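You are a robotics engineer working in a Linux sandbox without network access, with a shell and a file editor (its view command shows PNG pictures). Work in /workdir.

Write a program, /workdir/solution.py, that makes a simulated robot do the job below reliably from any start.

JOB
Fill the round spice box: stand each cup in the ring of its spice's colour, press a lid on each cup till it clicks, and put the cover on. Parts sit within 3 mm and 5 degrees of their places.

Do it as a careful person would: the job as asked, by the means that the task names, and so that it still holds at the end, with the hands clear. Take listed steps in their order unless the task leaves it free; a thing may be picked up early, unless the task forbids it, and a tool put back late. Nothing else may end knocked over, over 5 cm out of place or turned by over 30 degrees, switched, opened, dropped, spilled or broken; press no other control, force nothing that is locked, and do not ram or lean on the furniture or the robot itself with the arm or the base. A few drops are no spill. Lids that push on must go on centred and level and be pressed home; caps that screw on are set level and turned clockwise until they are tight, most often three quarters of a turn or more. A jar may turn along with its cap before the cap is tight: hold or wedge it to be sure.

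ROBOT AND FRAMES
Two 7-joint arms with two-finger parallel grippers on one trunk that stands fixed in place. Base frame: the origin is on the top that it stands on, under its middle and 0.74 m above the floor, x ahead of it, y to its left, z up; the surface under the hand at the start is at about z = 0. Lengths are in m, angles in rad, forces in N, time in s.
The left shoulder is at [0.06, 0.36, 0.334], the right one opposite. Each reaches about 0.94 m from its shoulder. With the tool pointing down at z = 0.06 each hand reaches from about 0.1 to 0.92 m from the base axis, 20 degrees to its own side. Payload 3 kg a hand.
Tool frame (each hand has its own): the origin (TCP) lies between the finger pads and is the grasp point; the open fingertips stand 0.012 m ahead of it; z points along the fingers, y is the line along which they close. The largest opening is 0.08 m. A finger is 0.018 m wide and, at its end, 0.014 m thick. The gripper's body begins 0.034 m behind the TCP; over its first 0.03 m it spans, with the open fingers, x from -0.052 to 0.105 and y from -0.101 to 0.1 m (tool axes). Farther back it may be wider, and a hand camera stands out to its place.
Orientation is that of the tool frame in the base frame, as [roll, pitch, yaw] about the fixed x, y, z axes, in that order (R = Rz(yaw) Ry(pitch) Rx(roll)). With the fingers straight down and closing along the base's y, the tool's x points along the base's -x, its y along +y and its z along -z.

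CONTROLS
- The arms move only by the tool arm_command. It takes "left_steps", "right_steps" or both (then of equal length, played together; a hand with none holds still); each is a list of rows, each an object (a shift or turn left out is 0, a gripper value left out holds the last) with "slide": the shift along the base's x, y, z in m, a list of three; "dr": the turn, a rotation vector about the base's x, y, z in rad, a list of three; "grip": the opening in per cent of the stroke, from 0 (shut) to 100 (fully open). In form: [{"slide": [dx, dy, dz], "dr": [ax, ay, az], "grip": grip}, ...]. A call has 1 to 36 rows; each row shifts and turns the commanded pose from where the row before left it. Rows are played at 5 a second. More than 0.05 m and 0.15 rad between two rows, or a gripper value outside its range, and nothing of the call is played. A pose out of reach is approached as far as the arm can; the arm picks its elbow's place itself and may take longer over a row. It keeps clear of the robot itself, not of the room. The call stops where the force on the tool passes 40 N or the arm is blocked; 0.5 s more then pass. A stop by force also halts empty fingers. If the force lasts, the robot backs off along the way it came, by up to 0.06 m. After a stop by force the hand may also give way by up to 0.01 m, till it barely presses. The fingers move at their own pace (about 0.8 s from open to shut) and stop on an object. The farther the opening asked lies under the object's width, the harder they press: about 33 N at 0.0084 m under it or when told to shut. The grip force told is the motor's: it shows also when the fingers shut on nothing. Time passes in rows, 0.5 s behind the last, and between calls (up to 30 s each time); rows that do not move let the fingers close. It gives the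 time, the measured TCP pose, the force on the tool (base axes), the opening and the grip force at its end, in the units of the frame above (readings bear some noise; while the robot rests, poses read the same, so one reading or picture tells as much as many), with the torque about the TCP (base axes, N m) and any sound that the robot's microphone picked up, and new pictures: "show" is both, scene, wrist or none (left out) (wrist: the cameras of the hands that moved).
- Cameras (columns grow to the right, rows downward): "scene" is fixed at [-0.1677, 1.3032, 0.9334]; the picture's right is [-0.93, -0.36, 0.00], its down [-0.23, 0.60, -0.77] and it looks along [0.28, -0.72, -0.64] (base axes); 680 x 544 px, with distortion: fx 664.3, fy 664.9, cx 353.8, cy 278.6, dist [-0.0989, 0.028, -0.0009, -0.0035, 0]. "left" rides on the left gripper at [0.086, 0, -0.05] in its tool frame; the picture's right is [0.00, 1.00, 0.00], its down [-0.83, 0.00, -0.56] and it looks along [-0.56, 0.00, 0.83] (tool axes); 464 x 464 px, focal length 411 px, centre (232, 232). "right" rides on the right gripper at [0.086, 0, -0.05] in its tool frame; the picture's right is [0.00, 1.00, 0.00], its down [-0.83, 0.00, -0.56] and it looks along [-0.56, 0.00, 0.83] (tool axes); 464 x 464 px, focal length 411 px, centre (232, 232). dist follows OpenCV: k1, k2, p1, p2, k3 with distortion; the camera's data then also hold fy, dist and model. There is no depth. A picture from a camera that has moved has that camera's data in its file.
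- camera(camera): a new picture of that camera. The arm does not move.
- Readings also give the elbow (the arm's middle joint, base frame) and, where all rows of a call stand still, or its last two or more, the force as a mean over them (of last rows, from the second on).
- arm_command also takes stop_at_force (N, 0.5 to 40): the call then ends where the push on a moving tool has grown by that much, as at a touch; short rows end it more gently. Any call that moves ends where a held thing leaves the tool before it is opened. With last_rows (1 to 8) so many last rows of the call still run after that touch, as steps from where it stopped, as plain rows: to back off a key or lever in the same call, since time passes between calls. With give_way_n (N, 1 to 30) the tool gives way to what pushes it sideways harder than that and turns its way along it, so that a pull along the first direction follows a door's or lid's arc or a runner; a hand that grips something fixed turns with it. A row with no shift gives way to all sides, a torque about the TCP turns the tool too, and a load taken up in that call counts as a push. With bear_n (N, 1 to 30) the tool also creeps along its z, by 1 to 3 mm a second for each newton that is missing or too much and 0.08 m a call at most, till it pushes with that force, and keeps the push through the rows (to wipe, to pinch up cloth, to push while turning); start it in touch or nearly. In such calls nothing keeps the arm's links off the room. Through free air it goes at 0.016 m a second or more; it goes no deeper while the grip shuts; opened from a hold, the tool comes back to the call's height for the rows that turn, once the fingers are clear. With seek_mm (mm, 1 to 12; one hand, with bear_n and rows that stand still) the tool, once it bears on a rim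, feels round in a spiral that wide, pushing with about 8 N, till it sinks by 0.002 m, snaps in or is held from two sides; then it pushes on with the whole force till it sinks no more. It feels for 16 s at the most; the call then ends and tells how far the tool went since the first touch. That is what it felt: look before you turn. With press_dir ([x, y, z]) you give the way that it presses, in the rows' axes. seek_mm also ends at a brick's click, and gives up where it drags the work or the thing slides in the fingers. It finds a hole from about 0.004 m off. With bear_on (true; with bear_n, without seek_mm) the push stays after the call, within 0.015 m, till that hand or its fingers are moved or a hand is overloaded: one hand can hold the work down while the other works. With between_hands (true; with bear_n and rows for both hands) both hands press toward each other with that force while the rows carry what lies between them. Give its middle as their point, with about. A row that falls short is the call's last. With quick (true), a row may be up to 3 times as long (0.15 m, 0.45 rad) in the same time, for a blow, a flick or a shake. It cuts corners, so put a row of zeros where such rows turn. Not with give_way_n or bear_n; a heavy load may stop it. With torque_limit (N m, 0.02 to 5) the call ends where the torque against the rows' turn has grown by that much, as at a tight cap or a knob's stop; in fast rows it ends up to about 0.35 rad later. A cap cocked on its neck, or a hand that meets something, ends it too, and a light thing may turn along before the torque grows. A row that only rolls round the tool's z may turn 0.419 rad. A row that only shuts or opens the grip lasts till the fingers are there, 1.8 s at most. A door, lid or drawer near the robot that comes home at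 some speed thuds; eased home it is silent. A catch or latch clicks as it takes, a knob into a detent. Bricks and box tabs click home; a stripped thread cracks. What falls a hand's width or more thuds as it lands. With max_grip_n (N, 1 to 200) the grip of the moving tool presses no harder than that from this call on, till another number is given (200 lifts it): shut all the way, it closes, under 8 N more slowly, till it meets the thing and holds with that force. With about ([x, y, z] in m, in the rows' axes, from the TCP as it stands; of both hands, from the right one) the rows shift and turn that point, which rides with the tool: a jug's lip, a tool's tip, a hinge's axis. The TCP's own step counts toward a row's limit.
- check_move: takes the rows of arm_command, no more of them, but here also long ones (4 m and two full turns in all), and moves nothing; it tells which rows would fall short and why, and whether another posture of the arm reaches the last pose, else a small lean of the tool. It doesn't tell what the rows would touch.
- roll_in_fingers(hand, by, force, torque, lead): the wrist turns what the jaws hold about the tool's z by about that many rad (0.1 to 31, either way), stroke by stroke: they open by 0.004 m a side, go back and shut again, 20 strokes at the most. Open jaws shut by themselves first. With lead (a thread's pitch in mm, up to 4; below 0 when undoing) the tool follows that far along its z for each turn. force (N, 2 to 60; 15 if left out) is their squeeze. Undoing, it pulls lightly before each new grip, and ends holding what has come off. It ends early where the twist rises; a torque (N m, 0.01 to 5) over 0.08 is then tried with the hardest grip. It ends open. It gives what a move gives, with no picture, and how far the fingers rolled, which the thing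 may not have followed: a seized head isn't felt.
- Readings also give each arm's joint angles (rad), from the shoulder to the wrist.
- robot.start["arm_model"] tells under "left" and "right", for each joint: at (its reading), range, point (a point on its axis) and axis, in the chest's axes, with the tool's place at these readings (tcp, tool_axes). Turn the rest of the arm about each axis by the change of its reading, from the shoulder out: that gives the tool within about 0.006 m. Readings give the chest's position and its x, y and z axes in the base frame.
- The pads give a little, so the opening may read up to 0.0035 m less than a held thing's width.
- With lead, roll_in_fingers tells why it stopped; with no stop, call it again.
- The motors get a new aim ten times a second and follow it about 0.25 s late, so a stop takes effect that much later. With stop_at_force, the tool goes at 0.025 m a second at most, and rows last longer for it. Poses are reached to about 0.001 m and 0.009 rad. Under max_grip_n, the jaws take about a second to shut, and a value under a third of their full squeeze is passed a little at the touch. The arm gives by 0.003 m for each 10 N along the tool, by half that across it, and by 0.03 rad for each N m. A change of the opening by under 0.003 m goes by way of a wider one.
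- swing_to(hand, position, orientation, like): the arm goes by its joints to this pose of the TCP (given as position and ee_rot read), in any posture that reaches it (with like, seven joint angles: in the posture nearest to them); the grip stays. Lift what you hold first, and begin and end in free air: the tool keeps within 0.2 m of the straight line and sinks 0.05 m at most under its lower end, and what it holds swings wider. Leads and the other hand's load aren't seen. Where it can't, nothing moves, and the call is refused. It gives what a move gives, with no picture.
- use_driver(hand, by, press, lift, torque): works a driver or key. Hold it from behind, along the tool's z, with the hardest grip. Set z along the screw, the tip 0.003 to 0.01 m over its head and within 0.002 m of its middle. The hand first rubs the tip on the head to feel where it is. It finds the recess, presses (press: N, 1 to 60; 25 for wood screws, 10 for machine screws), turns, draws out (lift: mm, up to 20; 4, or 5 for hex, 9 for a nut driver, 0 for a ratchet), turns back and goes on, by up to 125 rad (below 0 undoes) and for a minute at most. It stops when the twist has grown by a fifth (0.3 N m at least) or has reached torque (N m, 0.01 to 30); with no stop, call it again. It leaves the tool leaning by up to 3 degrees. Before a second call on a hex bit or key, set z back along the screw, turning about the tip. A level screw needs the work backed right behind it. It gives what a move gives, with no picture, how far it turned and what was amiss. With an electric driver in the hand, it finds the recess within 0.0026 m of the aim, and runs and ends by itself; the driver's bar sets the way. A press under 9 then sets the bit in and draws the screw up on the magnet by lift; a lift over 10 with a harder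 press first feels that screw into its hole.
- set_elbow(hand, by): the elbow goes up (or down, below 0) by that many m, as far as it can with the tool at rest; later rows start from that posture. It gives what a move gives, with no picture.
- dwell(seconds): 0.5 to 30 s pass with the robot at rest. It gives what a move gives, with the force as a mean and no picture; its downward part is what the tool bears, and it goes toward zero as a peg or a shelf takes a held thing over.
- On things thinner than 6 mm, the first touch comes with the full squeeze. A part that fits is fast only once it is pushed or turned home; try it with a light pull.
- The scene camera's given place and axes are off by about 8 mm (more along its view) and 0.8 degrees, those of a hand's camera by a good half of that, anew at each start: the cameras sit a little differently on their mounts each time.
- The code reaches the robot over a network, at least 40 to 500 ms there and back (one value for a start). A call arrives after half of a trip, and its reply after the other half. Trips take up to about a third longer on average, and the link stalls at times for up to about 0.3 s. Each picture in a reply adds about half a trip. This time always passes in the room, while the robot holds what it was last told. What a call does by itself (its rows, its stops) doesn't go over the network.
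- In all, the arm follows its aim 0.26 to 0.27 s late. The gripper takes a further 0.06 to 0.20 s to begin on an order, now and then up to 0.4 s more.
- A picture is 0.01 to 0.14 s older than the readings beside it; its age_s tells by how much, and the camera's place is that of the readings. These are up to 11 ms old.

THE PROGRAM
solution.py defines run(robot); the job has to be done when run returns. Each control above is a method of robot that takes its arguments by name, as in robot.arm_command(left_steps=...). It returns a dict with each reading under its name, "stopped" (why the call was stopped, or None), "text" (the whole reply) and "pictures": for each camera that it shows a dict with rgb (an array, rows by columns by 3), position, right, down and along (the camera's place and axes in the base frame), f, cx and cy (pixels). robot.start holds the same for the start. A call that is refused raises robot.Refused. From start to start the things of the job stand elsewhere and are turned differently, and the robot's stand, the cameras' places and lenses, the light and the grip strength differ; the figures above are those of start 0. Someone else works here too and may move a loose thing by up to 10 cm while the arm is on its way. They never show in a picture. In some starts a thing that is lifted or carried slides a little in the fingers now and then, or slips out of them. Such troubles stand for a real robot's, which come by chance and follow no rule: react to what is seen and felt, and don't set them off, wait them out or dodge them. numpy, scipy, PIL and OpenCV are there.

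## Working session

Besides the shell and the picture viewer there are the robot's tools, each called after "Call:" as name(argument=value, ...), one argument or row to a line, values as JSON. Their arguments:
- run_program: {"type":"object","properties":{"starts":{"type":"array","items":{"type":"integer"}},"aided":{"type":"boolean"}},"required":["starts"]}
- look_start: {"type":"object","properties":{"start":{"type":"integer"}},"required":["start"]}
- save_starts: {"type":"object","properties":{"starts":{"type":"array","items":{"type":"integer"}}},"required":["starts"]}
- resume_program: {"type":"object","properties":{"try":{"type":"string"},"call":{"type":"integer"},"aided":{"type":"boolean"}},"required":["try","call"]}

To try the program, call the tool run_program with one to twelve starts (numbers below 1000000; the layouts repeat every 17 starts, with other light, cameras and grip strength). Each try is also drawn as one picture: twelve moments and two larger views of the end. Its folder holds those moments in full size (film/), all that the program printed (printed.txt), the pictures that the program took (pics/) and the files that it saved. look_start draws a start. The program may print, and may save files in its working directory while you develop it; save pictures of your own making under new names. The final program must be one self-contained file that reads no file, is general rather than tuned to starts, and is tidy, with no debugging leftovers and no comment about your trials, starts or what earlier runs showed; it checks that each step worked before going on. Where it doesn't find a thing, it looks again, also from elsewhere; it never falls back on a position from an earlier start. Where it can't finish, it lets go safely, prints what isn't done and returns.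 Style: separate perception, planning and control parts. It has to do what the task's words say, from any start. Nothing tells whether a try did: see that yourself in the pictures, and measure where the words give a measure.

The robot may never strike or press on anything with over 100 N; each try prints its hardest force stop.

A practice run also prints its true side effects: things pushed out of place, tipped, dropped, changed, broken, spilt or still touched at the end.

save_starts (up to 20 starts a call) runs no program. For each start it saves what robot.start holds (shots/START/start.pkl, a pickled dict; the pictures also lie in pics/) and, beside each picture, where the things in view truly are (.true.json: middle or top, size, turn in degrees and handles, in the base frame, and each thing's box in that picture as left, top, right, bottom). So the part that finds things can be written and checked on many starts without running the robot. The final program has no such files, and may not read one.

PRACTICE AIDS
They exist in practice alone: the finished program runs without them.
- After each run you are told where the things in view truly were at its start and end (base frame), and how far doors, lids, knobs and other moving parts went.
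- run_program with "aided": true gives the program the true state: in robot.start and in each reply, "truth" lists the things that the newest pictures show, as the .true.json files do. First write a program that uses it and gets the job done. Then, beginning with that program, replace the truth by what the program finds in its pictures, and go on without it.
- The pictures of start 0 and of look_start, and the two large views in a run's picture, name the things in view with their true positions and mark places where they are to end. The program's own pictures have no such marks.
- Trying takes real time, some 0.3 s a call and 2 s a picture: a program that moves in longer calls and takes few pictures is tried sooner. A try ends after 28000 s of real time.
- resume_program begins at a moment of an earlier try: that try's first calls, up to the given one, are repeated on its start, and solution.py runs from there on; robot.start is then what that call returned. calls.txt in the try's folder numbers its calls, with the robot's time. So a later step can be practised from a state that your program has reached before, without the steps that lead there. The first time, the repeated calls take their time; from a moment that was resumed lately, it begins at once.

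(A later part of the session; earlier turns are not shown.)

Call:
run_program(
  starts=[136,137,138,139,140,141,142,143,144,145,146,147],
)

```text
start 136: the program ran to its end; ended at 1739 s after 903 calls; force stops 0; side effects: none; picture: runs/034_start136/film.png
truly, at the start (base frame, m): round spice box middle [0.335, 0.34, 0.018], turned -90.0 degrees; salt cup middle [0.402, -0.059, 0.02], turned -122.0 degrees; turmeric cup middle [0.238, 0.15, 0.02], turned -154.0 degrees; chilli cup middle [0.33, 0.177, 0.02], turned -74.0 degrees; cardamom cup middle [0.097, 0.095, 0.02], turned 95.0 degrees; pepper cup middle [0.23, -0.073, 0.02], turned -6.0 degrees; coriander cup middle [0.319, -0.027, 0.02], turned 123.0 degrees; cinnamon cup middle [0.432, 0.102, 0.02], turned 0.0 degrees; box cover middle [0.4, 0.626, 0.028], turned 95.0 degrees; cup lid middle [0.084, 0.201, 0.006], turned -160.0 degrees; cup lid middle [0.3, 0.07, 0.006], turned 165.0 degrees; cup lid middle [0.507, 0.37, 0.006], turned -169.0 degrees; cup lid middle [0.229, 0.524, 0.006], turned 75.0 degrees; cup lid middle [0.153, 0.452, 0.006], turned 169.0 degrees; leaflet middle [0.656, 0.355, 0.133], turned -91.0 degrees; narrow sleeve middle [0.41, -0.18, 0.036], turned 90.0 degrees
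truly, at the end (base frame, m): round spice box middle [0.336, 0.341, 0.018], turned -90.0 degrees; salt cup middle [0.335, 0.34, 0.024], turned -92.0 degrees; turmeric cup middle [0.281, 0.372, 0.024], turned -116.0 degrees; chilli cup middle [0.28, 0.308, 0.024], turned -110.0 degrees; cardamom cup middle [0.336, 0.277, 0.024], turned 13.0 degrees; pepper cup middle [0.391, 0.309, 0.024], turned -81.0 degrees; coriander cup middle [0.391, 0.372, 0.024], turned -140.0 degrees; cinnamon cup middle [0.336, 0.405, 0.024], turned -69.0 degrees; box cover middle [0.336, 0.341, 0.054], turned 14.0 degrees; cup lid middle [0.391, 0.372, 0.043], turned -175.0 degrees; cup lid middle [0.336, 0.405, 0.043], turned -16.0 degrees; cup lid middle [0.335, 0.34, 0.043], turned -109.0 degrees; cup lid middle [0.336, 0.277, 0.043], turned -75.0 degrees; cup lid middle [0.281, 0.372, 0.043], turned -16.0 degrees; cup lid middle [0.28, 0.308, 0.043], turned 66.0 degrees; cup lid middle [0.391, 0.309, 0.043], turned -146.0 degrees
lid: things aren't placed as they were
Done.

start 137: the program ran to its end; ended at 817 s after 512 calls; force stops 0; side effects: none; picture: runs/034_start137/film.png
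truly, at the start (base frame, m): round spice box middle [0.334, 0.009, 0.018], turned -92.0 degrees; salt cup middle [0.285, -0.212, 0.02], turned -39.0 degrees; turmeric cup middle [0.235, -0.377, 0.02], turned 62.0 degrees; chilli cup middle [0.121, -0.244, 0.02], turned 61.0 degrees; cardamom cup middle [0.495, -0.046, 0.02], turned -175.0 degrees; pepper cup middle [0.126, -0.065, 0.02], turned -103.0 degrees; coriander cup middle [0.513, 0.087, 0.02], turned -146.0 degrees; cinnamon cup middle [0.515, -0.17, 0.02], turned -116.0 degrees; box cover middle [0.426, 0.269, 0.028], turned 89.0 degrees; cup lid middle [0.206, -0.213, 0.006], turned -169.0 degrees; cup lid middle [0.453, -0.273, 0.006], turned 86.0 degrees; cup lid middle [0.234, 0.365, 0.006], turned -11.0 degrees; cup lid middle [0.121, 0.077, 0.006], turned 10.0 degrees; cup lid middle [0.247, 0.269, 0.006], turned 180.0 degrees; cup lid middle [0.326, 0.458, 0.006], turned -128.0 degrees; cup lid middle [0.037, 0.156, 0.006], turned -89.0 degrees
truly, at the end (base frame, m): round spice box middle [0.334, 0.009, 0.018], turned -92.0 degrees; salt cup middle [0.334, 0.009, 0.024], turned -26.0 degrees; turmeric cup middle [0.279, 0.043, 0.024], turned -30.0 degrees; chilli cup middle [0.279, -0.021, 0.024], turned 22.0 degrees; cardamom cup middle [0.332, -0.054, 0.024], turned 109.0 degrees; pepper cup middle [0.388, -0.025, 0.024], turned -60.0 degrees; coriander cup middle [0.39, 0.039, 0.024], turned -102.0 degrees; cinnamon cup middle [0.336, 0.074, 0.024], turned -12.0 degrees; box cover middle [0.426, 0.269, 0.028], turned 89.0 degrees; cup lid middle [0.155, -0.291, 0.006], turned -169.0 degrees; cup lid middle [0.334, 0.009, 0.043], turned 137.0 degrees; cup lid middle [0.332, -0.054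, 0.043], turned 122.0 degrees; cup lid middle [0.39, 0.039, 0.043], turned -21.0 degrees; cup lid middle [0.336, 0.074, 0.043], turned 178.0 degrees; cup lid middle [0.388, -0.025, 0.043], turned 170.0 degrees; cup lid middle [0.279, 0.043, 0.043], turned -114.0 degrees
lid: it isn't where it was seen
lid: none is found within reach
lid: none is found within reach
lid: none is found within reach
lid: none is found within reach
Not fitted: the chilli lid, the cover.

start 138: the program ran to its end; ended at 1240 s after 596 calls; force stops 0; side effects: none; picture: runs/034_start138/film.png
truly, at the start (base frame, m): round spice box middle [0.367, -0.062, 0.018], turned -86.0 degrees; salt cup middle [0.377, -0.319, 0.02], turned 112.0 degrees; turmeric cup middle [0.304, -0.473, 0.02], turned -118.0 degrees; chilli cup middle [0.253, -0.227, 0.02], turned -108.0 degrees; cardamom cup middle [0.46, -0.224, 0.02], turned 55.0 degrees; pepper cup middle [0.163, -0.163, 0.02], turned 45.0 degrees; coriander cup middle [0.281, -0.343, 0.02], turned 4.0 degrees; cinnamon cup middle [0.474, -0.432, 0.02], turned 141.0 degrees; box cover middle [0.41, 0.195, 0.028], turned 84.0 degrees; cup lid middle [0.355, -0.229, 0.006], turned 24.0 degrees; cup lid middle [0.074, -0.224, 0.006], turned 38.0 degrees; cup lid middle [0.202, 0.061, 0.006], turned 115.0 degrees; cup lid middle [0.198, -0.022, 0.006], turned -145.0 degrees; cup lid middle [0.47, 0.355, 0.006], turned 178.0 degrees; cup lid middle [0.148, 0.264, 0.006], turned 161.0 degrees; leaflet middle [0.651, -0.034, 0.133], turned -91.0 degrees
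truly, at the end (base frame, m): round spice box middle [0.365, -0.063, 0.018], turned -86.0 degrees; salt cup middle [0.366, -0.063, 0.024], turned 120.0 degrees; turmeric cup middle [0.308, -0.034, 0.024], turned 178.0 degrees; chilli cup middle [0.312, -0.098, 0.024], turned -150.0 degrees; cardamom cup middle [0.369, -0.127, 0.024], turned 0.0 degrees; pepper cup middle [0.422, -0.091, 0.024], turned 108.0 degrees; coriander cup middle [0.419, -0.028, 0.024], turned -15.0 degrees; cinnamon cup middle [0.362, 0.0, 0.024], turned -148.0 degrees; box cover middle [0.365, -0.063, 0.054], turned 35.0 degrees; cup lid middle [0.366, -0.063, 0.043], turned 62.0 degrees; cup lid middle [0.362, 0.0, 0.043], turned 11.0 degrees; cup lid middle [0.422, -0.091, 0.043], turned 105.0 degrees; cup lid middle [0.312, -0.098, 0.043], turned -128.0 degrees; cup lid middle [0.308, -0.034, 0.043], turned 107.0 degrees; cup lid middle [0.419, -0.028, 0.043], turned -83.0 degrees; cup lid middle [0.369, -0.127, 0.043], turned -111.0 degrees
Done.

start 139: the program ran to its end; ended at 1288 s after 644 calls; force stops 0; side effects: none; picture: runs/034_start139/film.png
truly, at the start (base frame, m): round spice box middle [0.339, 0.336, 0.018], turned -3.0 degrees; salt cup middle [0.283, -0.066, 0.02], turned -137.0 degrees; turmeric cup middle [0.147, 0.17, 0.02], turned 173.0 degrees; chilli cup middle [0.326, 0.045, 0.02], turned 156.0 degrees; cardamom cup middle [0.339, 0.161, 0.02], turned -91.0 degrees; pepper cup middle [0.189, -0.086, 0.02], turned -157.0 degrees; coriander cup middle [0.504, 0.264, 0.02], turned 130.0 degrees; cinnamon cup middle [0.404, 0.08, 0.02], turned -75.0 degrees; box cover middle [0.385, 0.597, 0.028], turned 91.0 degrees; cup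 lid middle [0.195, 0.048, 0.006], turned 48.0 degrees; cup lid middle [0.448, 0.168, 0.006], turned 71.0 degrees; cup lid middle [0.22, 0.509, 0.006], turned -138.0 degrees; cup lid middle [0.515, 0.395, 0.006], turned -86.0 degrees; cup lid middle [0.355, 0.755, 0.006], turned 8.0 degrees; cup lid middle [0.195, 0.639, 0.006], turned -169.0 degrees; cup lid middle [0.134, 0.738, 0.006], turned 61.0 degrees
truly, at the end (base frame, m): round spice box middle [0.339, 0.336, 0.018], turned -2.0 degrees; salt cup middle [0.339, 0.335, 0.024], turned 159.0 degrees; turmeric cup middle [0.304, 0.282, 0.024], turned 152.0 degrees; chilli cup middle [0.368, 0.279, 0.024], turned -154.0 degrees; cardamom cup middle [0.403, 0.333, 0.024], turned -13.0 degrees; pepper cup middle [0.372, 0.389, 0.024], turned 6.0 degrees; coriander cup middle [0.309, 0.393, 0.024], turned -130.0 degrees; cinnamon cup middle [0.276, 0.339, 0.024], turned -115.0 degrees; box cover middle [0.339, 0.336, 0.054], turned 29.0 degrees; cup lid middle [0.309, 0.393, 0.043], turned -40.0 degrees; cup lid middle [0.339, 0.335, 0.043], turned 164.0 degrees; cup lid middle [0.304, 0.282, 0.043], turned 74.0 degrees; cup lid middle [0.276, 0.339, 0.043], turned -42.0 degrees; cup lid middle [0.403, 0.333, 0.043], turned -70.0 degrees; cup lid middle [0.368, 0.279, 0.043], turned 83.0 degrees; cup lid middle [0.372, 0.389, 0.043], turned -39.0 degrees
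Done.

start 140: the program ran to its end; ended at 1391 s after 766 calls; force stops 0; side effects: none; picture: runs/034_start140/film.png
truly, at the start (base frame, m): round spice box middle [0.422, 0.237, 0.018], turned -11.0 degrees; salt cup middle [0.252, -0.182, 0.02], turned 158.0 degrees; turmeric cup middle [0.187, -0.016, 0.02], turned -23.0 degrees; chilli cup middle [0.063, 0.155, 0.02], turned -58.0 degrees; cardamom cup middle [0.234, 0.076, 0.02], turned 113.0 degrees; pepper cup middle [0.105, 0.001, 0.02], turned -170.0 degrees; coriander cup middle [0.504, -0.124, 0.02], turned 72.0 degrees; cinnamon cup middle [0.488, 0.057, 0.02], turned -166.0 degrees; box cover middle [0.358, 0.519, 0.028], turned 86.0 degrees; cup lid middle [0.339, 0.042, 0.006], turned 59.0 degrees; cup lid middle [0.306, -0.101, 0.006], turned -60.0 degrees; cup lid middle [0.18, 0.444, 0.006], turned 96.0 degrees; cup lid middle [0.193, 0.255, 0.006], turned -88.0 degrees; cup lid middle [0.315, 0.687, 0.006], turned -80.0 degrees; cup lid middle [0.418, 0.696, 0.006], turned 129.0 degrees; leaflet middle [0.667, 0.258, 0.133], turned -90.0 degrees
truly, at the end (base frame, m): round spice box middle [0.422, 0.237, 0.018], turned -11.0 degrees; salt cup middle [0.422, 0.237, 0.024], turned 93.0 degrees; turmeric cup middle [0.381, 0.189, 0.024], turned -16.0 degrees; chilli cup middle [0.443, 0.177, 0.024], turned -62.0 degrees; cardamom cup middle [0.484, 0.225, 0.024], turned 79.0 degrees; pepper cup middle [0.464, 0.286, 0.024], turned 74.0 degrees; coriander cup middle [0.401, 0.297, 0.024], turned 173.0 degrees; cinnamon cup middle [0.359, 0.25, 0.024], turned 160.0 degrees; box cover middle [0.358, 0.519, 0.028], turned 86.0 degrees; cup lid middle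 [0.422, 0.237, 0.043], turned 73.0 degrees; cup lid middle [0.484, 0.225, 0.043], turned 19.0 degrees; cup lid middle [0.464, 0.286, 0.043], turned 29.0 degrees; cup lid middle [0.146, 0.282, 0.006], turned -99.0 degrees; cup lid middle [0.381, 0.189, 0.043], turned -36.0 degrees; cup lid middle [0.401, 0.297, 0.043], turned -166.0 degrees; cup lid middle [0.359, 0.25, 0.043], turned 13.0 degrees
lid: it isn't where it was seen
lid: none is found within reach
lid: none is found within reach
lid: none is found within reach
lid: none is found within reach
Not fitted: the chilli lid, the cover.

start 141: the program ran to its end; ended at 1062 s after 638 calls; force stops 0; side effects: none; picture: runs/034_start141/film.png
truly, at the start (base frame, m): round spice box middle [0.335, 0.44, 0.018], turned -90.0 degrees; salt cup middle [0.456, 0.099, 0.02], turned -79.0 degrees; turmeric cup middle [0.363, 0.241, 0.02], turned -161.0 degrees; cardamom cup middle [0.294, 0.08, 0.02], turned 149.0 degrees; pepper cup middle [0.181, 0.483, 0.02], turned -94.0 degrees; cinnamon cup middle [0.502, 0.329, 0.02], turned 27.0 degrees; box cover middle [0.425, 0.677, 0.028], turned 93.0 degrees; cup lid middle [0.502, 0.469, 0.006], turned 57.0 degrees; cup lid middle [0.464, 0.213, 0.006], turned -164.0 degrees; cup lid middle [0.053, 0.595, 0.006], turned -15.0 degrees; cup lid middle [0.27, 0.225, 0.006], turned -87.0 degrees; cup lid middle [0.174, 0.615, 0.006], turned -110.0 degrees; cup lid middle [0.12, 0.764, 0.006], turned 25.0 degrees; cup lid middle [0.342, 0.853, 0.006], turned 25.0 degrees; narrow sleeve middle [0.41, -0.08, 0.036], turned 90.0 degrees; steel post middle [0.33, -0.09, 0.072], turned 90.0 degrees
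truly, at the end (base frame, m): round spice box middle [0.334, 0.439, 0.018], turned -90.0 degrees; salt cup middle [0.333, 0.439, 0.024], turned 41.0 degrees; turmeric cup middle [0.279, 0.47, 0.024], turned -162.0 degrees; chilli cup middle [0.28, 0.408, 0.024], turned 73.0 degrees; cardamom cup middle [0.335, 0.375, 0.024], turned 12.0 degrees; pepper cup middle [0.389, 0.407, 0.024], turned -146.0 degrees; coriander cup middle [0.389, 0.47, 0.024], turned -109.0 degrees; cinnamon cup middle [0.334, 0.503, 0.024], turned -48.0 degrees; box cover middle [0.334, 0.439, 0.054], turned 93.0 degrees; cup lid middle [0.335, 0.375, 0.043], turned 4.0 degrees; cup lid middle [0.333, 0.439, 0.043], turned -22.0 degrees; cup lid middle [0.389, 0.407, 0.043], turned -126.0 degrees; cup lid middle [0.28, 0.408, 0.043], turned -86.0 degrees; cup lid middle [0.279, 0.47, 0.043], turned -147.0 degrees; cup lid middle [0.389, 0.47, 0.043], turned 4.0 degrees; cup lid middle [0.334, 0.503, 0.043], turned -27.0 degrees
Done.

start 142: the program ran to its end; ended at 1549 s after 918 calls; force stops 0; side effects: none; picture: runs/034_start142/film.png
truly, at the start (base frame, m): round spice box middle [0.335, -0.063, 0.018], turned -85.0 degrees; salt cup middle [0.346, -0.231, 0.02], turned -131.0 degrees; turmeric cup middle [0.506, -0.082, 0.02], turned -71.0 degrees; chilli cup middle [0.106, -0.009, 0.02], turned 76.0 degrees; cardamom cup middle [0.325, -0.352, 0.02], turned -88.0 degrees; pepper cup middle [0.265, -0.255, 0.02], turned 62.0 degrees; coriander cup middle [0.434, -0.248, 0.02], turned 99.0 degrees; cinnamon cup middle [0.475, -0.345, 0.02], turned 153.0 degrees; box cover middle [0.414, 0.179, 0.028], turned 91.0 degrees; cup lid middle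 [0.482, -0.448, 0.006], turned 170.0 degrees; cup lid middle [0.329, -0.496, 0.006], turned 128.0 degrees; cup lid middle [0.137, 0.105, 0.006], turned 100.0 degrees; cup lid middle [0.244, 0.119, 0.006], turned -51.0 degrees; cup lid middle [0.194, 0.325, 0.006], turned 22.0 degrees; cup lid middle [0.07, 0.217, 0.006], turned 144.0 degrees; cup lid middle [0.305, 0.347, 0.006], turned 157.0 degrees
truly, at the end (base frame, m): round spice box middle [0.329, -0.075, 0.018], turned -88.0 degrees; salt cup middle [0.33, -0.076, 0.024], turned -123.0 degrees; turmeric cup middle [0.272, -0.046, 0.024], turned 79.0 degrees; chilli cup middle [0.275, -0.109, 0.024], turned 139.0 degrees; cardamom cup middle [0.332, -0.14, 0.024], turned -57.0 degrees; pepper cup middle [0.386, -0.105, 0.024], turned 102.0 degrees; coriander cup middle [0.383, -0.041, 0.024], turned 121.0 degrees; cinnamon cup middle [0.326, -0.011, 0.024], turned 177.0 degrees; box cover middle [0.329, -0.076, 0.054], turned 62.0 degrees; cup lid middle [0.383, -0.041, 0.043], turned -146.0 degrees; cup lid middle [0.326, -0.011, 0.043], turned 167.0 degrees; cup lid middle [0.332, -0.14, 0.043], turned 80.0 degrees; cup lid middle [0.272, -0.046, 0.043], turned -74.0 degrees; cup lid middle [0.275, -0.109, 0.043], turned 137.0 degrees; cup lid middle [0.386, -0.105, 0.043], turned 171.0 degrees; cup lid middle [0.33, -0.076, 0.043], turned 101.0 degrees
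truly, parts that move: brown mailer lid turns from 90 (shut) to 0 (open) degrees: -0 at the start, -0 to -0 on the way, -0 at the end; brown mailer back wall turns from 90 (shut) to 0 (open) degrees: -0 at the start, -0 to -0 on the way, -0 at the end; brown mailer right lid wing turns from 90 (shut) to 0 (open) degrees: 0 at the start, 0 to 0 on the way, 0 at the end; brown mailer right inner wall turns from 90 (shut) to 0 (open) degrees: 0 at the start, 0 to 0 on the way, 0 at the end; brown mailer right back ear turns from 90 (shut) to 0 (open) degrees: 0 at the start, 0 to 0 on the way, 0 at the end
coriander cup: it has left the fingers
lid: it has left the fingers
lid: the fingers didn't close on it
lid: the fingers didn't close on it
lid: it has left the fingers
Done.

start 143: the program ran to its end; ended at 1450 s after 729 calls; force stops 0; side effects: none; picture: runs/034_start143/film.png
truly, at the start (base frame, m): round spice box middle [0.323, 0.347, 0.018], turned -91.0 degrees; salt cup middle [0.523, -0.014, 0.02], turned -27.0 degrees; turmeric cup middle [0.18, -0.071, 0.02], turned 13.0 degrees; chilli cup middle [0.116, 0.238, 0.02], turned -131.0 degrees; cardamom cup middle [0.423, -0.101, 0.02], turned 159.0 degrees; pepper cup middle [0.387, 0.141, 0.02], turned 111.0 degrees; coriander cup middle [0.448, 0.049, 0.02], turned 173.0 degrees; cinnamon cup middle [0.478, 0.262, 0.02], turned -9.0 degrees; box cover middle [0.4, 0.598, 0.028], turned 90.0 degrees; cup lid middle [0.101, 0.058, 0.006], turned -105.0 degrees; cup lid middle [0.265, 0.148, 0.006], turned 160.0 degrees; cup lid middle [0.472, 0.753, 0.006], turned 168.0 degrees; cup lid middle [0.36, 0.759, 0.006], turned 120.0 degrees; leaflet middle [0.654, 0.355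, 0.133], turned -92.0 degrees; narrow sleeve middle [0.41, -0.18, 0.036], turned 90.0 degrees; steel post middle [0.33, -0.19, 0.072], turned 90.0 degrees
truly, at the end (base frame, m): round spice box middle [0.324, 0.349, 0.018], turned -91.0 degrees; salt cup middle [0.324, 0.35, 0.024], turned 38.0 degrees; turmeric cup middle [0.27, 0.382, 0.024], turned -79.0 degrees; chilli cup middle [0.269, 0.318, 0.024], turned -34.0 degrees; cardamom cup middle [0.323, 0.286, 0.024], turned 166.0 degrees; pepper cup middle [0.379, 0.317, 0.024], turned 139.0 degrees; coriander cup middle [0.379, 0.379, 0.024], turned 163.0 degrees; cinnamon cup middle [0.325, 0.413, 0.024], turned 69.0 degrees; box cover middle [0.324, 0.349, 0.054], turned 36.0 degrees; cup lid middle [0.325, 0.413, 0.043], turned 141.0 degrees; cup lid middle [0.324, 0.35, 0.043], turned 149.0 degrees; cup lid middle [0.379, 0.379, 0.043], turned 93.0 degrees; cup lid middle [0.27, 0.382, 0.043], turned 134.0 degrees; cup lid middle [0.323, 0.286, 0.043], turned 137.0 degrees; cup lid middle [0.379, 0.317, 0.043], turned -45.0 degrees; cup lid middle [0.269, 0.318, 0.043], turned 6.0 degrees
truly, parts that move: brown mailer right front ear turns from 90 (shut) to 0 (open) degrees: -0 at the start, -0 to -0 on the way, -0 at the end
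Done.

start 144: the program ran to its end; ended at 967 s after 516 calls; force stops 0; side effects: none; picture: runs/034_start144/film.png
truly, at the start (base frame, m): round spice box middle [0.335, -0.06, 0.018], turned -90.0 degrees; salt cup middle [0.249, -0.285, 0.02], turned 42.0 degrees; chilli cup middle [0.49, -0.182, 0.02], turned 9.0 degrees; cardamom cup middle [0.335, -0.303, 0.02], turned 102.0 degrees; pepper cup middle [0.466, -0.38, 0.02], turned 99.0 degrees; coriander cup middle [0.312, -0.209, 0.02], turned 85.0 degrees; cinnamon cup middle [0.476, -0.257, 0.02], turned 180.0 degrees; box cover middle [0.409, 0.194, 0.028], turned 86.0 degrees; cup lid middle [0.169, -0.23, 0.006], turned -15.0 degrees; cup lid middle [0.315, -0.433, 0.006], turned -49.0 degrees; cup lid middle [0.168, 0.133, 0.006], turned 113.0 degrees; cup lid middle [0.129, -0.085, 0.006], turned -69.0 degrees; cup lid middle [0.249, 0.388, 0.006], turned 11.0 degrees; cup lid middle [0.245, 0.293, 0.006], turned 100.0 degrees; cup lid middle [0.171, 0.27, 0.006], turned 11.0 degrees; leaflet middle [0.665, -0.074, 0.133], turned -89.0 degrees
truly, at the end (base frame, m): round spice box middle [0.335, -0.06, 0.018], turned -90.0 degrees; salt cup middle [0.335, -0.06, 0.024], turned 71.0 degrees; turmeric cup middle [0.28, -0.028, 0.024], turned -72.0 degrees; chilli cup middle [0.281, -0.091, 0.024], turned -164.0 degrees; cardamom cup middle [0.336, -0.123, 0.024], turned 142.0 degrees; pepper cup middle [0.39, -0.091, 0.024], turned 135.0 degrees; coriander cup middle [0.39, -0.027, 0.024], turned 48.0 degrees; cinnamon cup middle [0.335, 0.004, 0.024], turned 120.0 degrees; box cover middle [0.409, 0.194, 0.028], turned 86.0 degrees; cup lid middle [0.169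, -0.23, 0.006], turned -15.0 degrees; cup lid middle [0.335, 0.004, 0.043], turned 41.0 degrees; cup lid middle [0.39, -0.027, 0.043], turned 83.0 degrees; cup lid middle [0.39, -0.091, 0.043], turned 66.0 degrees; cup lid middle [0.335, -0.06, 0.043], turned 63.0 degrees; cup lid middle [0.336, -0.123, 0.043], turned -169.0 degrees; cup lid middle [0.281, -0.091, 0.043], turned 79.0 degrees
pepper cup: it has left the fingers
lid: none is found within reach
lid: none is found within reach
lid: none is found within reach
lid: none is found within reach
Not fitted: the turmeric lid, the cover.

start 145: the program ran to its end; ended at 1151 s after 649 calls; force stops 0; side effects: none; picture: runs/034_start145/film.png
truly, at the start (base frame, m): round spice box middle [0.323, 0.35, 0.018], turned -83.0 degrees; salt cup middle [0.211, -0.013, 0.02], turned -165.0 degrees; turmeric cup middle [0.377, 0.034, 0.02], turned 149.0 degrees; chilli cup middle [0.371, 0.173, 0.02], turned 176.0 degrees; cardamom cup middle [0.274, 0.069, 0.02], turned 73.0 degrees; pepper cup middle [0.044, 0.176, 0.02], turned 148.0 degrees; coriander cup middle [0.484, 0.439, 0.02], turned 175.0 degrees; cinnamon cup middle [0.492, 0.14, 0.02], turned -70.0 degrees; box cover middle [0.419, 0.597, 0.028], turned 91.0 degrees; cup lid middle [0.475, -0.006, 0.006], turned -78.0 degrees; cup lid middle [0.247, 0.186, 0.006], turned -6.0 degrees; cup lid middle [0.132, 0.208, 0.006], turned -81.0 degrees; cup lid middle [0.072, 0.72, 0.006], turned 90.0 degrees; cup lid middle [0.147, 0.573, 0.006], turned 126.0 degrees; cup lid middle [0.2, 0.764, 0.006], turned 105.0 degrees; leaflet middle [0.663, 0.3, 0.133], turned -89.0 degrees
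truly, at the end (base frame, m): round spice box middle [0.323, 0.351, 0.018], turned -83.0 degrees; salt cup middle [0.323, 0.351, 0.024], turned 139.0 degrees; turmeric cup middle [0.266, 0.376, 0.024], turned 96.0 degrees; chilli cup middle [0.272, 0.313, 0.024], turned -111.0 degrees; cardamom cup middle [0.33, 0.288, 0.024], turned 111.0 degrees; pepper cup middle [0.382, 0.325, 0.024], turned -114.0 degrees; coriander cup middle [0.375, 0.389, 0.024], turned 54.0 degrees; cinnamon cup middle [0.316, 0.414, 0.024], turned 5.0 degrees; box cover middle [0.323, 0.351, 0.054], turned 30.0 degrees; cup lid middle [0.323, 0.351, 0.043], turned -28.0 degrees; cup lid middle [0.316, 0.414, 0.043], turned -171.0 degrees; cup lid middle [0.272, 0.313, 0.043], turned -31.0 degrees; cup lid middle [0.266, 0.376, 0.043], turned -36.0 degrees; cup lid middle [0.382, 0.325, 0.043], turned -15.0 degrees; cup lid middle [0.33, 0.288, 0.043], turned -24.0 degrees; cup lid middle [0.375, 0.389, 0.043], turned -9.0 degrees
salt cup: it has left the fingers
lid: things aren't placed as they were
Done.

start 146: the program ran to its end; ended at 1310 s after 691 calls; force stops 0; side effects: none; picture: runs/034_start146/film.png
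truly, at the start (base frame, m): round spice box middle [0.335, 0.04, 0.018], turned -90.0 degrees; salt cup middle [0.093, -0.143, 0.02], turned -38.0 degrees; turmeric cup middle [0.495, -0.066, 0.02], turned -49.0 degrees; chilli cup middle [0.4, -0.184, 0.02], turned -127.0 degrees; cardamom cup middle [0.391, -0.341, 0.02], turned 12.0 degrees; pepper cup middle [0.183, -0.121, 0.02], turned -81.0 degrees; coriander cup middle [0.208, -0.207, 0.02], turned 116.0 degrees; cinnamon cup middle [0.171, -0.018, 0.02], turned 106.0 degrees; box cover middle [0.406, 0.312, 0.028], turned 88.0 degrees; cup lid middle [0.497, 0.054, 0.006], turned 130.0 degrees; cup lid middle [0.545, -0.225, 0.006], turned 179.0 degrees; cup lid middle [0.095, 0.236, 0.006], turned 47.0 degrees; cup lid middle [0.148, 0.1, 0.006], turned -113.0 degrees; cup lid middle [0.21, 0.381, 0.006], turned -9.0 degrees; cup lid middle [0.163, 0.475, 0.006], turned -76.0 degrees; cup lid middle [0.187, 0.204, 0.006], turned 15.0 degrees
truly, at the end (base frame, m): round spice box middle [0.336, 0.04, 0.018], turned -90.0 degrees; salt cup middle [0.336, 0.041, 0.024], turned -16.0 degrees; turmeric cup middle [0.281, 0.071, 0.024], turned -64.0 degrees; chilli cup middle [0.4, -0.184, 0.02], turned -127.0 degrees; cardamom cup middle [0.391, -0.341, 0.02], turned 12.0 degrees; pepper cup middle [0.391, 0.008, 0.024], turned -74.0 degrees; coriander cup middle [0.337, -0.023, 0.024], turned 11.0 degrees; cinnamon cup middle [0.335, 0.104, 0.024], turned 166.0 degrees; box cover middle [0.406, 0.312, 0.028], turned 88.0 degrees; cup lid middle [0.497, 0.054, 0.006], turned 130.0 degrees; cup lid middle [0.545, -0.225, 0.006], turned 179.0 degrees; cup lid middle [0.148, 0.1, 0.006], turned -113.0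 degrees; cup lid middle [0.163, 0.475, 0.006], turned -76.0 degrees
salt cup: none is found within reach
cardamom cup: none is found within reach
coriander cup: none is found within reach
chilli cup: none is found within reach
cardamom cup: none is found within reach
coriander cup: none is found within reach
chilli cup: none is found within reach
coriander cup: none is found within reach
chilli cup: none is found within reach
coriander cup: none is found within reach
chilli cup: none is found within reach
Not fitted: the coriander cup, the chilli cup, the salt lid, the cardamom lid, the pepper lid, the coriander lid, the cinnamon lid, the turmeric lid, the chilli lid, the cover.

start 147: the program ran to its end; ended at 1093 s after 622 calls; force stops 0; side effects: none; picture: runs/034_start147/film.png
truly, at the start (base frame, m): round spice box middle [0.336, 0.128, 0.018], turned -90.0 degrees; salt cup middle [0.294, -0.112, 0.02], turned -175.0 degrees; turmeric cup middle [0.179, -0.243, 0.02], turned -169.0 degrees; chilli cup middle [0.246, -0.046, 0.02], turned -89.0 degrees; cardamom cup middle [0.421, -0.031, 0.02], turned -86.0 degrees; pepper cup middle [0.308, -0.207, 0.02], turned -14.0 degrees; coriander cup middle [0.405, -0.104, 0.02], turned 87.0 degrees; cinnamon cup middle [0.554, -0.173, 0.02], turned 146.0 degrees; box cover middle [0.398, 0.371, 0.028], turned 94.0 degrees; cup lid middle [0.171, -0.106, 0.006], turned -92.0 degrees; cup lid middle [0.466, -0.208, 0.006], turned -95.0 degrees; cup lid middle [0.138, 0.217, 0.006], turned -69.0 degrees; cup lid middle [0.18, 0.13, 0.006], turned -21.0 degrees; cup lid middle [0.199, 0.408, 0.006], turned 110.0 degrees; cup lid middle [0.192, 0.3, 0.006], turned 159.0 degrees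; cup lid middle [0.246, 0.57, 0.006], turned -76.0 degrees
truly, at the end (base frame, m): round spice box middle [0.337, 0.128, 0.018], turned -90.0 degrees; salt cup middle [0.336, 0.129, 0.024], turned -169.0 degrees; turmeric cup middle [0.282, 0.16, 0.024], turned -147.0 degrees; chilli cup middle [0.281, 0.097, 0.024], turned -75.0 degrees; cardamom cup middle [0.337, 0.064, 0.024], turned -63.0 degrees; pepper cup middle [0.391, 0.096, 0.024], turned 22.0 degrees; coriander cup middle [0.392, 0.161, 0.024], turned 57.0 degrees; cinnamon cup middle [0.337, 0.192, 0.024], turned -147.0 degrees; box cover middle [0.337, 0.128, 0.054], turned 87.0 degrees; cup lid middle [0.337, 0.064, 0.043], turned -86.0 degrees; cup lid middle [0.336, 0.129, 0.043], turned -51.0 degrees; cup lid middle [0.281, 0.097, 0.043], turned -8.0 degrees; cup lid middle [0.392, 0.161, 0.043], turned 32.0 degrees; cup lid middle [0.337, 0.192, 0.043], turned 139.0 degrees; cup lid middle [0.282, 0.16, 0.043], turned 151.0 degrees; cup lid middle [0.391, 0.096, 0.043], turned 103.0 degrees
Done.
```

```bash
cd /workdir; cat dev/src/b_see.py dev/src/c_find.py
```

```text
# ======================================================================================
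# Perception
# ======================================================================================

class View:
    """A wrist picture with the corrected place of its camera. Colours are kept as logarithms."""

    def __init__(self, hand, picture, tool, opening, correction):
        self.hand, self.picture, self.tool, self.opening = hand, picture, tool, opening
        self.colour = np.log(picture["rgb"].astype(np.float32) + 8)
        self.correct(correction)
        inner = opening / 2 - (0.0003 if correction.any() else 0.008)
        finger = np.array([(x, y, z) for x in (-0.0105, 0.0105) for z, outer in ((0.0135, 0.019), (-0.025, 0.07))
                           for y in (inner, opening / 2 + outer)])
        for side in (1, -1):
            self.blank(finger * [1, side, 1], 0 if correction.any() else 25)

    def blank(self, points, margin):
        """Blank out what lies behind a body with these corners in the tool frame."""
        hull = cv2.convexHull(self.project(self.tool[0] + points @ self.tool[1].T).round().astype(np.int32))
        cv2.fillConvexPoly(self.colour, hull - [0, margin], (np.nan,) * 3)
        cv2.fillConvexPoly(self.colour, hull + [0, margin], (np.nan,) * 3)

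    def past(self, grip):
        """The same picture with the held part blanked out; of the cover only the knob hides anything."""
        view = View(self.hand, self.picture, self.tool, self.opening, self.correction)
        shape = SHAPES[grip.kind]
        rim = (shape.grip_width / 2 + 0.002) * heading(np.arange(24) * np.pi / 12)
        points = np.vstack([rim + (0.028 if grip.kind == "cover" else 0) * UP, rim + shape.height * UP])
        view.blank(grip.foot + points @ grip.frame, 2)
        return view

    def correct(self, correction):
        """Apply a shift and a turn, both in the camera's own axes, to its given place."""
        axes = np.column_stack([self.picture[key] for key in ("right", "down", "along")])
        self.correction = correction
        self.position = self.picture["position"] + axes @ correction[:3]
        self.axes = axes @ Rotation.from_rotvec(correction[3:]).as_matrix()

    def project(self, points):
        local = (points - self.position) @ self.axes
        centre = np.array([self.picture["cx"], self.picture["cy"]]) - 0.5
        return centre + self.picture["f"] * local[..., :2] / np.maximum(local[..., 2:], 1e-3)

    def rays(self):
        """The direction in which each pixel looks."""
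        row, column = np.indices(self.colour.shape[:2]) + 0.5
        local = [column - self.picture["cx"], row - self.picture["cy"], np.full(row.shape, self.picture["f"])]
        return np.stack(local, -1) @ self.axes.T

    def sample(self, points):
        """The colours at a table of points; NaN where the picture doesn't show them."""
        pixels = self.project(points).clip(-9, 9999).astype(np.float32)
        return cv2.remap(self.colour, pixels, None, cv2.INTER_LINEAR, borderValue=(np.nan,) * 3)

    @cached_property
    def edges(self):
        """At each pixel the direction across an edge, as a doubled angle, up to 1 long for a strong one."""
        smooth = cv2.GaussianBlur(self.colour, (3, 3), 0.6)
        slope = np.nan_to_num(cv2.Scharr(smooth, -1, 1, 0) + 1j * cv2.Scharr(smooth, -1, 0, 1)) / 32
        power = (np.abs(slope) ** 2).sum(2)
        doubled = (slope ** 2).sum(2) / (0.5 * power + 1.2 * cv2.GaussianBlur(power, (7, 7), 1.5) + 0.03 ** 2)
        return np.dstack([doubled.real, doubled.imag]).astype(np.float32)

    def pixel_size(self, point):
        return np.linalg.norm(point - self.position) / self.picture["f"]

    def aim(self, height=0.0):
        """Where the line of sight meets this height."""
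        return self.position + self.axes[:, 2] * (height - self.position[2]) / self.axes[2, 2]

    def shows(self, points):
        return ~np.isnan(self.sample(points[None])[0, :, 0])

    def median_colour(self, centre, inner, outer):
        """Of a level disc or annulus; NaN if less than half of it shows."""
        points = centre + np.linspace(inner, outer, 8)[:, None, None] * heading(np.arange(40) * np.pi / 20)
        colours = self.sample(points).reshape(-1, 3)
        colours = colours[~np.isnan(colours[:, 0])]
        return np.median(colours, 0) if len(colours) > 160 else np.full(3, np.nan)


def level_grid(centre, half, step):
    line = np.arange(-round(half / step), round(half / step) + 1) * step
    x, y = np.meshgrid(line, line)
    return centre + np.stack([x, y, np.zeros_like(x)], -1)


class Plan:
    """A picture redrawn as seen from straight above, true to scale at one height."""

    def __init__(self, view, centre, half, step):
        self.step, self.points = step, level_grid(centre, half, step)
        blur = 0.7 * max(1.0, view.pixel_size(centre) / step)
        colour = cv2.GaussianBlur(view.sample(self.points), (7, 7), blur)
        slope = (cv2.Sobel(colour, -1, 1, 0) + 1j * cv2.Sobel(colour, -1, 0, 1)) * blur / 8
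        self.known = (~np.isnan(slope[..., 0])).astype(np.float32)
        self.slope = np.nan_to_num(slope)

    def along_circle(self, values, radius, order):
        """At each point, the mean round it of the values' part that points away from it."""
        reach = int(radius / self.step) + 2
        y, x = np.mgrid[-reach:reach + 1, -reach:reach + 1]
        band = np.clip(1.2 - np.abs(np.hypot(x, y) - radius / self.step), 0, 1)
        kernel = band / band.sum() * np.exp(1j * order * np.arctan2(y, x))
        return sum(cv2.filter2D(np.float32(part(values)), -1, np.float32(part(kernel)), borderType=cv2.BORDER_CONSTANT)
                   for part in (np.real, np.imag))

    def roundness(self, radius):
        """How much of a circle round each point lies on an edge of any colour (up to 1)."""
        doubled = (self.slope ** 2).sum(2) / ((np.abs(self.slope) ** 2).sum(2) + 0.03 ** 2)
        return self.along_circle(doubled, radius, 2)

    def brightening(self, radius):
        """How much of a circle round each point has brighter steel just outside (-1 to 1)."""
        blue = self.slope[..., 2]
        return self.along_circle(blue / np.hypot(np.abs(blue), 0.02), radius, 1)

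    def peaks(self, score, least, apart):
        size = 2 * int(apart / self.step) + 1
        top = (score >= cv2.dilate(score, np.ones((size, size), np.uint8))) & (score > least)
        return sorted(zip(score[top].tolist(), self.points[top]), key=lambda peak: -peak[0])


# Log red/green, log blue/green and log green of each spice, against those of the bare table.
SPICE_TINTS = {"salt": (-0.18, 0.24, 0.79), "turmeric": (0.12, -0.91, 0.40), "chilli": (0.77, 0.13, -0.44),
               "cardamom": (-0.33, -0.33, 0.16), "pepper": (-0.14, 0.26, -0.71),
               "coriander": (-0.03, -0.08, 0.28), "cinnamon": (0.25, 0.0, -0.28)}
TINT_TABLE = np.array([SPICE_TINTS[spice] for spice in SPICES])
TINT_WEIGHT = np.array([1.0, 0.8, 0.3])


def tint(colour):
    return np.stack([colour[..., 0] - colour[..., 1], colour[..., 2] - colour[..., 1], colour[..., 1]], -1)


def table_tint(view, foot):
    """The tint of the wood round a spot; None if the spot isn't on the table."""
    points = foot + np.linspace(0.034, 0.06, 8)[:, None, None] * heading(np.arange(40) * np.pi / 20)
    tints = tint(view.sample(points)).reshape(-1, 3)
    wood = (np.abs(tints[:, 0] - 0.22) < 0.12) & (np.abs(tints[:, 1] + 0.38) < 0.2)
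    seen = ~np.isnan(tints[:, 0])
    return np.median(tints[wood], 0) if wood.mean() > max(0.2, 0.5 * seen.mean()) else None


def spice_in(view, foot):
    """The spice in a cup that stands on the table; None if the colour is that of none."""
    table = table_tint(view, foot)
    if table is None:
        return None
    colour = tint(view.median_colour(foot + 0.038 * UP, 0.003, 0.014)) - table
    misfit = np.linalg.norm((TINT_TABLE - colour) * TINT_WEIGHT, axis=1) / (1 + np.abs(TINT_TABLE[:, :2]).sum(1))
    return SPICES[misfit.argmin()] if misfit.min() < 0.09 else None


def looks_like_lid(view, foot):
    """A band of steel round a window through which the table shows."""
    table, top = table_tint(view, foot), foot + SHAPES["lid"].height * UP
    if table is None:
        return False
    band, window = (tint(view.median_colour(top, *radii)) - table for radii in ((0.0195, 0.023), (0.003, 0.015)))
    return band[0] < -0.06 and band[1] > 0.08 and band[2] > -0.4 and window[0] < 0.02 and window[1] > 0


def lid_score(plan):
    return 0.6 * plan.brightening(0.0178) - 0.4 * plan.brightening(0.0248)


def upturned_lid_score(plan):
    return 0.5 * plan.brightening(0.0222) - 0.5 * plan.brightening(0.0255)


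def find_parts(view, centre, half):
    """The cups, lids and cover that a picture shows round a spot of the table."""
    def plan(height):
        return Plan(view, np.r_[centre[:2], height], half, 0.0012)

    def is_free(foot):
        return all(np.linalg.norm(foot - part.foot) > SHAPES[part.kind].radius + 0.012 for part in found)

    found = []
    top, knob = plan(0.028), plan(SHAPES["cover"].height)
    score = 0.4 * top.brightening(0.091) + 0.3 * top.roundness(0.107) + 0.3 * knob.roundness(0.0145)
    for score, point in top.peaks(score, 0.42, 0.05):
        rim, middle = view.median_colour(point, 0.095, 0.102), view.median_colour(point * LEVEL + 0.055 * UP, 0, 0.009)
        if middle[1] < rim[1] - 0.4:
            found.append(Part("cover", point * LEVEL, trust=score))
    lids = plan(SHAPES["lid"].height)
    for score, point in lids.peaks(lid_score(lids), 0.58, 0.02):
        if is_free(point * LEVEL) and looks_like_lid(view, point * LEVEL):
            found.append(Part("lid", point * LEVEL, trust=score))
    top = plan(SHAPES["cup"].height)
    for score, point in top.peaks(top.roundness(0.0215), 0.42, 0.012):
        spice = is_free(point * LEVEL) and spice_in(view, point * LEVEL)
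        if spice:
            found.append(Part("cup", point * LEVEL, spice, score))
    for score, point in lids.peaks(upturned_lid_score(lids), 0.62, 0.02):
        if is_free(point * LEVEL) and looks_like_lid(view, point * LEVEL):
            found.append(Part("lid", point * LEVEL, trust=score))
    return found


def ring_tints(view, box):
    """The tint of the label or the spice in each ring, and which of them show."""
    tints = np.array([tint(view.median_colour(box.ring(i) + (0.042 if i in box.filled else 0.0055) * UP, 0.002, 0.012))
                      for i in range(7)])
    return tints, ~np.isnan(tints[:, 0])


def name_spices(tints):
    """The spice for each of the seven labels."""
    difference = (tints - tints.mean(0))[:, None] - (TINT_TABLE - TINT_TABLE.mean(0))
    return tuple(SPICES[i] for i in linear_sum_assignment(np.linalg.norm(difference * TINT_WEIGHT, axis=2))[1])


def colour_misfit(tints, spices):
    """How badly these tints suit these spices, whatever the light."""
    difference = (tints - TINT_TABLE[[SPICES.index(spice) for spice in spices]]) * TINT_WEIGHT
    return np.linalg.norm(difference - np.median(difference, 0), axis=1).mean()


def find_box(view, box, centre, half):
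    """The rough place of the box with its present contents, and a score; None if it doesn't show."""
    maps = {}
    for state, height in (("empty", 0.0165), ("cup", 0.044), ("lid", 0.049)):
        if any(box.state(i) == state for i in range(7)):
            plan = Plan(view, np.r_[centre[:2], height], half, 0.0012)
            maps[state] = (lid_score(plan) if state == "lid" else plan.roundness(0.0218) if state == "cup"
                           else (plan.roundness(0.0247) + plan.roundness(0.0279)) / 2)
    yaws = np.radians(np.arange(0, 360, 1.5))
    spots = np.einsum("yij,kj->yki", turn(2, yaws), RING_SPOTS)
    guesses = [(point - spots[:, i]) * LEVEL for state in maps for _, point in plan.peaks(maps[state], 0.4, 0.02)[:12]
               for i in range(7) if box.state(i) == state]
    if not guesses:
        return None
    guesses = np.array(guesses)
    cells = (guesses[:, :, None] + spots - plan.points[0, 0]) / plan.step
    scores = sum(ndimage.map_coordinates(cv2.dilate(maps[box.state(i)], np.ones((2, 2), np.uint8)),
                                         [cells[..., i, 1], cells[..., i, 0]], order=1).clip(0.2) - 0.2
                 for i in range(7))
    best = None
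    for flat in np.argsort(-scores, axis=None)[:150]:
        guess, yaw = np.unravel_index(flat, scores.shape)
        if scores[guess, yaw] < max(1.1, scores.max() - 0.6):
            break
        found = replace(box, centre=guesses[guess, yaw], yaw=yaws[yaw])
        tints, seen = ring_tints(view, found)
        if seen.sum() >= (3 if box.spices else 7):
            found.spices = box.spices or name_spices(tints)
            misfit = colour_misfit(tints[seen], np.array(found.spices)[seen])
            if misfit < 0.22 and (best is None or scores[guess, yaw] - 8 * misfit > best[0]):
                best = scores[guess, yaw] - 8 * misfit, found
    return best


MAP_CELL = 0.01
MAP_CORNER = np.array([-0.3, -1.1, 0.0])
MAP_SHAPE = (130, 230, 45)
CLUTTER_HEIGHT, TALL_HEIGHT, TALL_FROM, NEXT_TABLE_HEIGHT = 0.15, 0.28, 0.63, 0.03


def map_points(split=1):
    cells = (np.indices((MAP_SHAPE[0] * split, MAP_SHAPE[1] * split, 1))[..., 0].transpose(1, 2, 0)
             - (split - 1) / 2 * LEVEL)
    return MAP_CORNER + cells * MAP_CELL / split


def clutter_heights(views, known):
    """A height for each cell of the map, from where the pictures show neither wood nor a known cylinder."""
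    points = map_points(2)
    wood, other, shown = np.zeros((3,) + points.shape[:2])
    middle = (np.abs(points[..., 0] - 0.25) < 0.22) & (np.abs(points[..., 1]) < 0.36)
    tints = [tint(cv2.GaussianBlur(view.sample(points), (3, 3), 0.6))[..., :2] for view in views]
    for view, tints_here in zip(views, tints):
        usual = np.nanmedian(np.vstack([t[middle] for v, t in zip(views, tints) if v.hand == view.hand]), 0)
        alike = (np.abs(tints_here - usual) < (0.05, 0.1)).all(2)
        off = tints_here - (np.median(tints_here[alike], 0) if alike.sum() > 500 else usual)
        is_wood = (np.abs(off[..., 0] + 0.004) < 0.045) & (np.abs(off[..., 1] + 0.045) < 0.115)
        hidden = np.zeros_like(is_wood)
        for x, y, radius, top in known:
            for z in np.linspace(0, min(top, 0.3), 5):
                passing = view.position + (points - view.position) * (1 - z / view.position[2])
                hidden |= np.hypot(passing[..., 0] - x, passing[..., 1] - y) < radius + 0.014
        shown += ~np.isnan(off[..., 0])
        wood += is_wood
        other += ~is_wood & ~hidden & ~np.isnan(off[..., 0])
    bare = ndimage.binary_opening(wood > other, iterations=2)
    labels, _ = ndimage.label(bare)
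    table = np.zeros(bare.shape, np.uint8)
    largest = labels == np.bincount(labels[bare]).argmax()
    cv2.fillConvexPoly(table, cv2.convexHull(np.argwhere(largest)[:, ::-1].astype(np.int32)), 1)
    nearest_seen = ndimage.distance_transform_edt(shown == 0, return_distances=False, return_indices=True)
    depth, beyond = points[..., 0], ndimage.distance_transform_edt(table == 0) * MAP_CELL / 2
    taken = ((other > 0) & (other >= wood))[tuple(nearest_seen)]
    taken &= ndimage.binary_erosion(table, iterations=4) | (depth > TALL_FROM - 0.09)
    taken = ndimage.binary_opening(ndimage.binary_closing(taken, iterations=2), iterations=2)
    heights = np.where(taken, np.interp(depth, (TALL_FROM - 0.08, TALL_FROM), (CLUTTER_HEIGHT, TALL_HEIGHT)), 0)
    heights[(beyond > 0.04) & (depth > 0.1) & ~taken] = NEXT_TABLE_HEIGHT
    heights[(beyond > 0.2) & (depth > 0.1)] = CLUTTER_HEIGHT
    doubtful = ndimage.binary_opening(other > 0, iterations=2) | ~largest | taken
    heights[(doubtful & (depth > TALL_FROM)) | ((beyond > 0.13) & (depth > 0.38))] = TALL_HEIGHT
    return heights.reshape(MAP_SHAPE[0], 2, MAP_SHAPE[1], 2).max((1, 3))


def new_spots(heights, before):
    """Where things of a part's size have turned up on the map, in front of the clutter at the back."""
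    labels, count = ndimage.label((heights > NEXT_TABLE_HEIGHT) & ~ndimage.binary_dilation(before > 0))
    blobs = [map_points()[labels == label + 1] for label in range(count)]
    return [blob.mean(0) for blob in blobs if len(blob) > 8 and blob[:, 0].mean() < TALL_FROM + 0.04]
```

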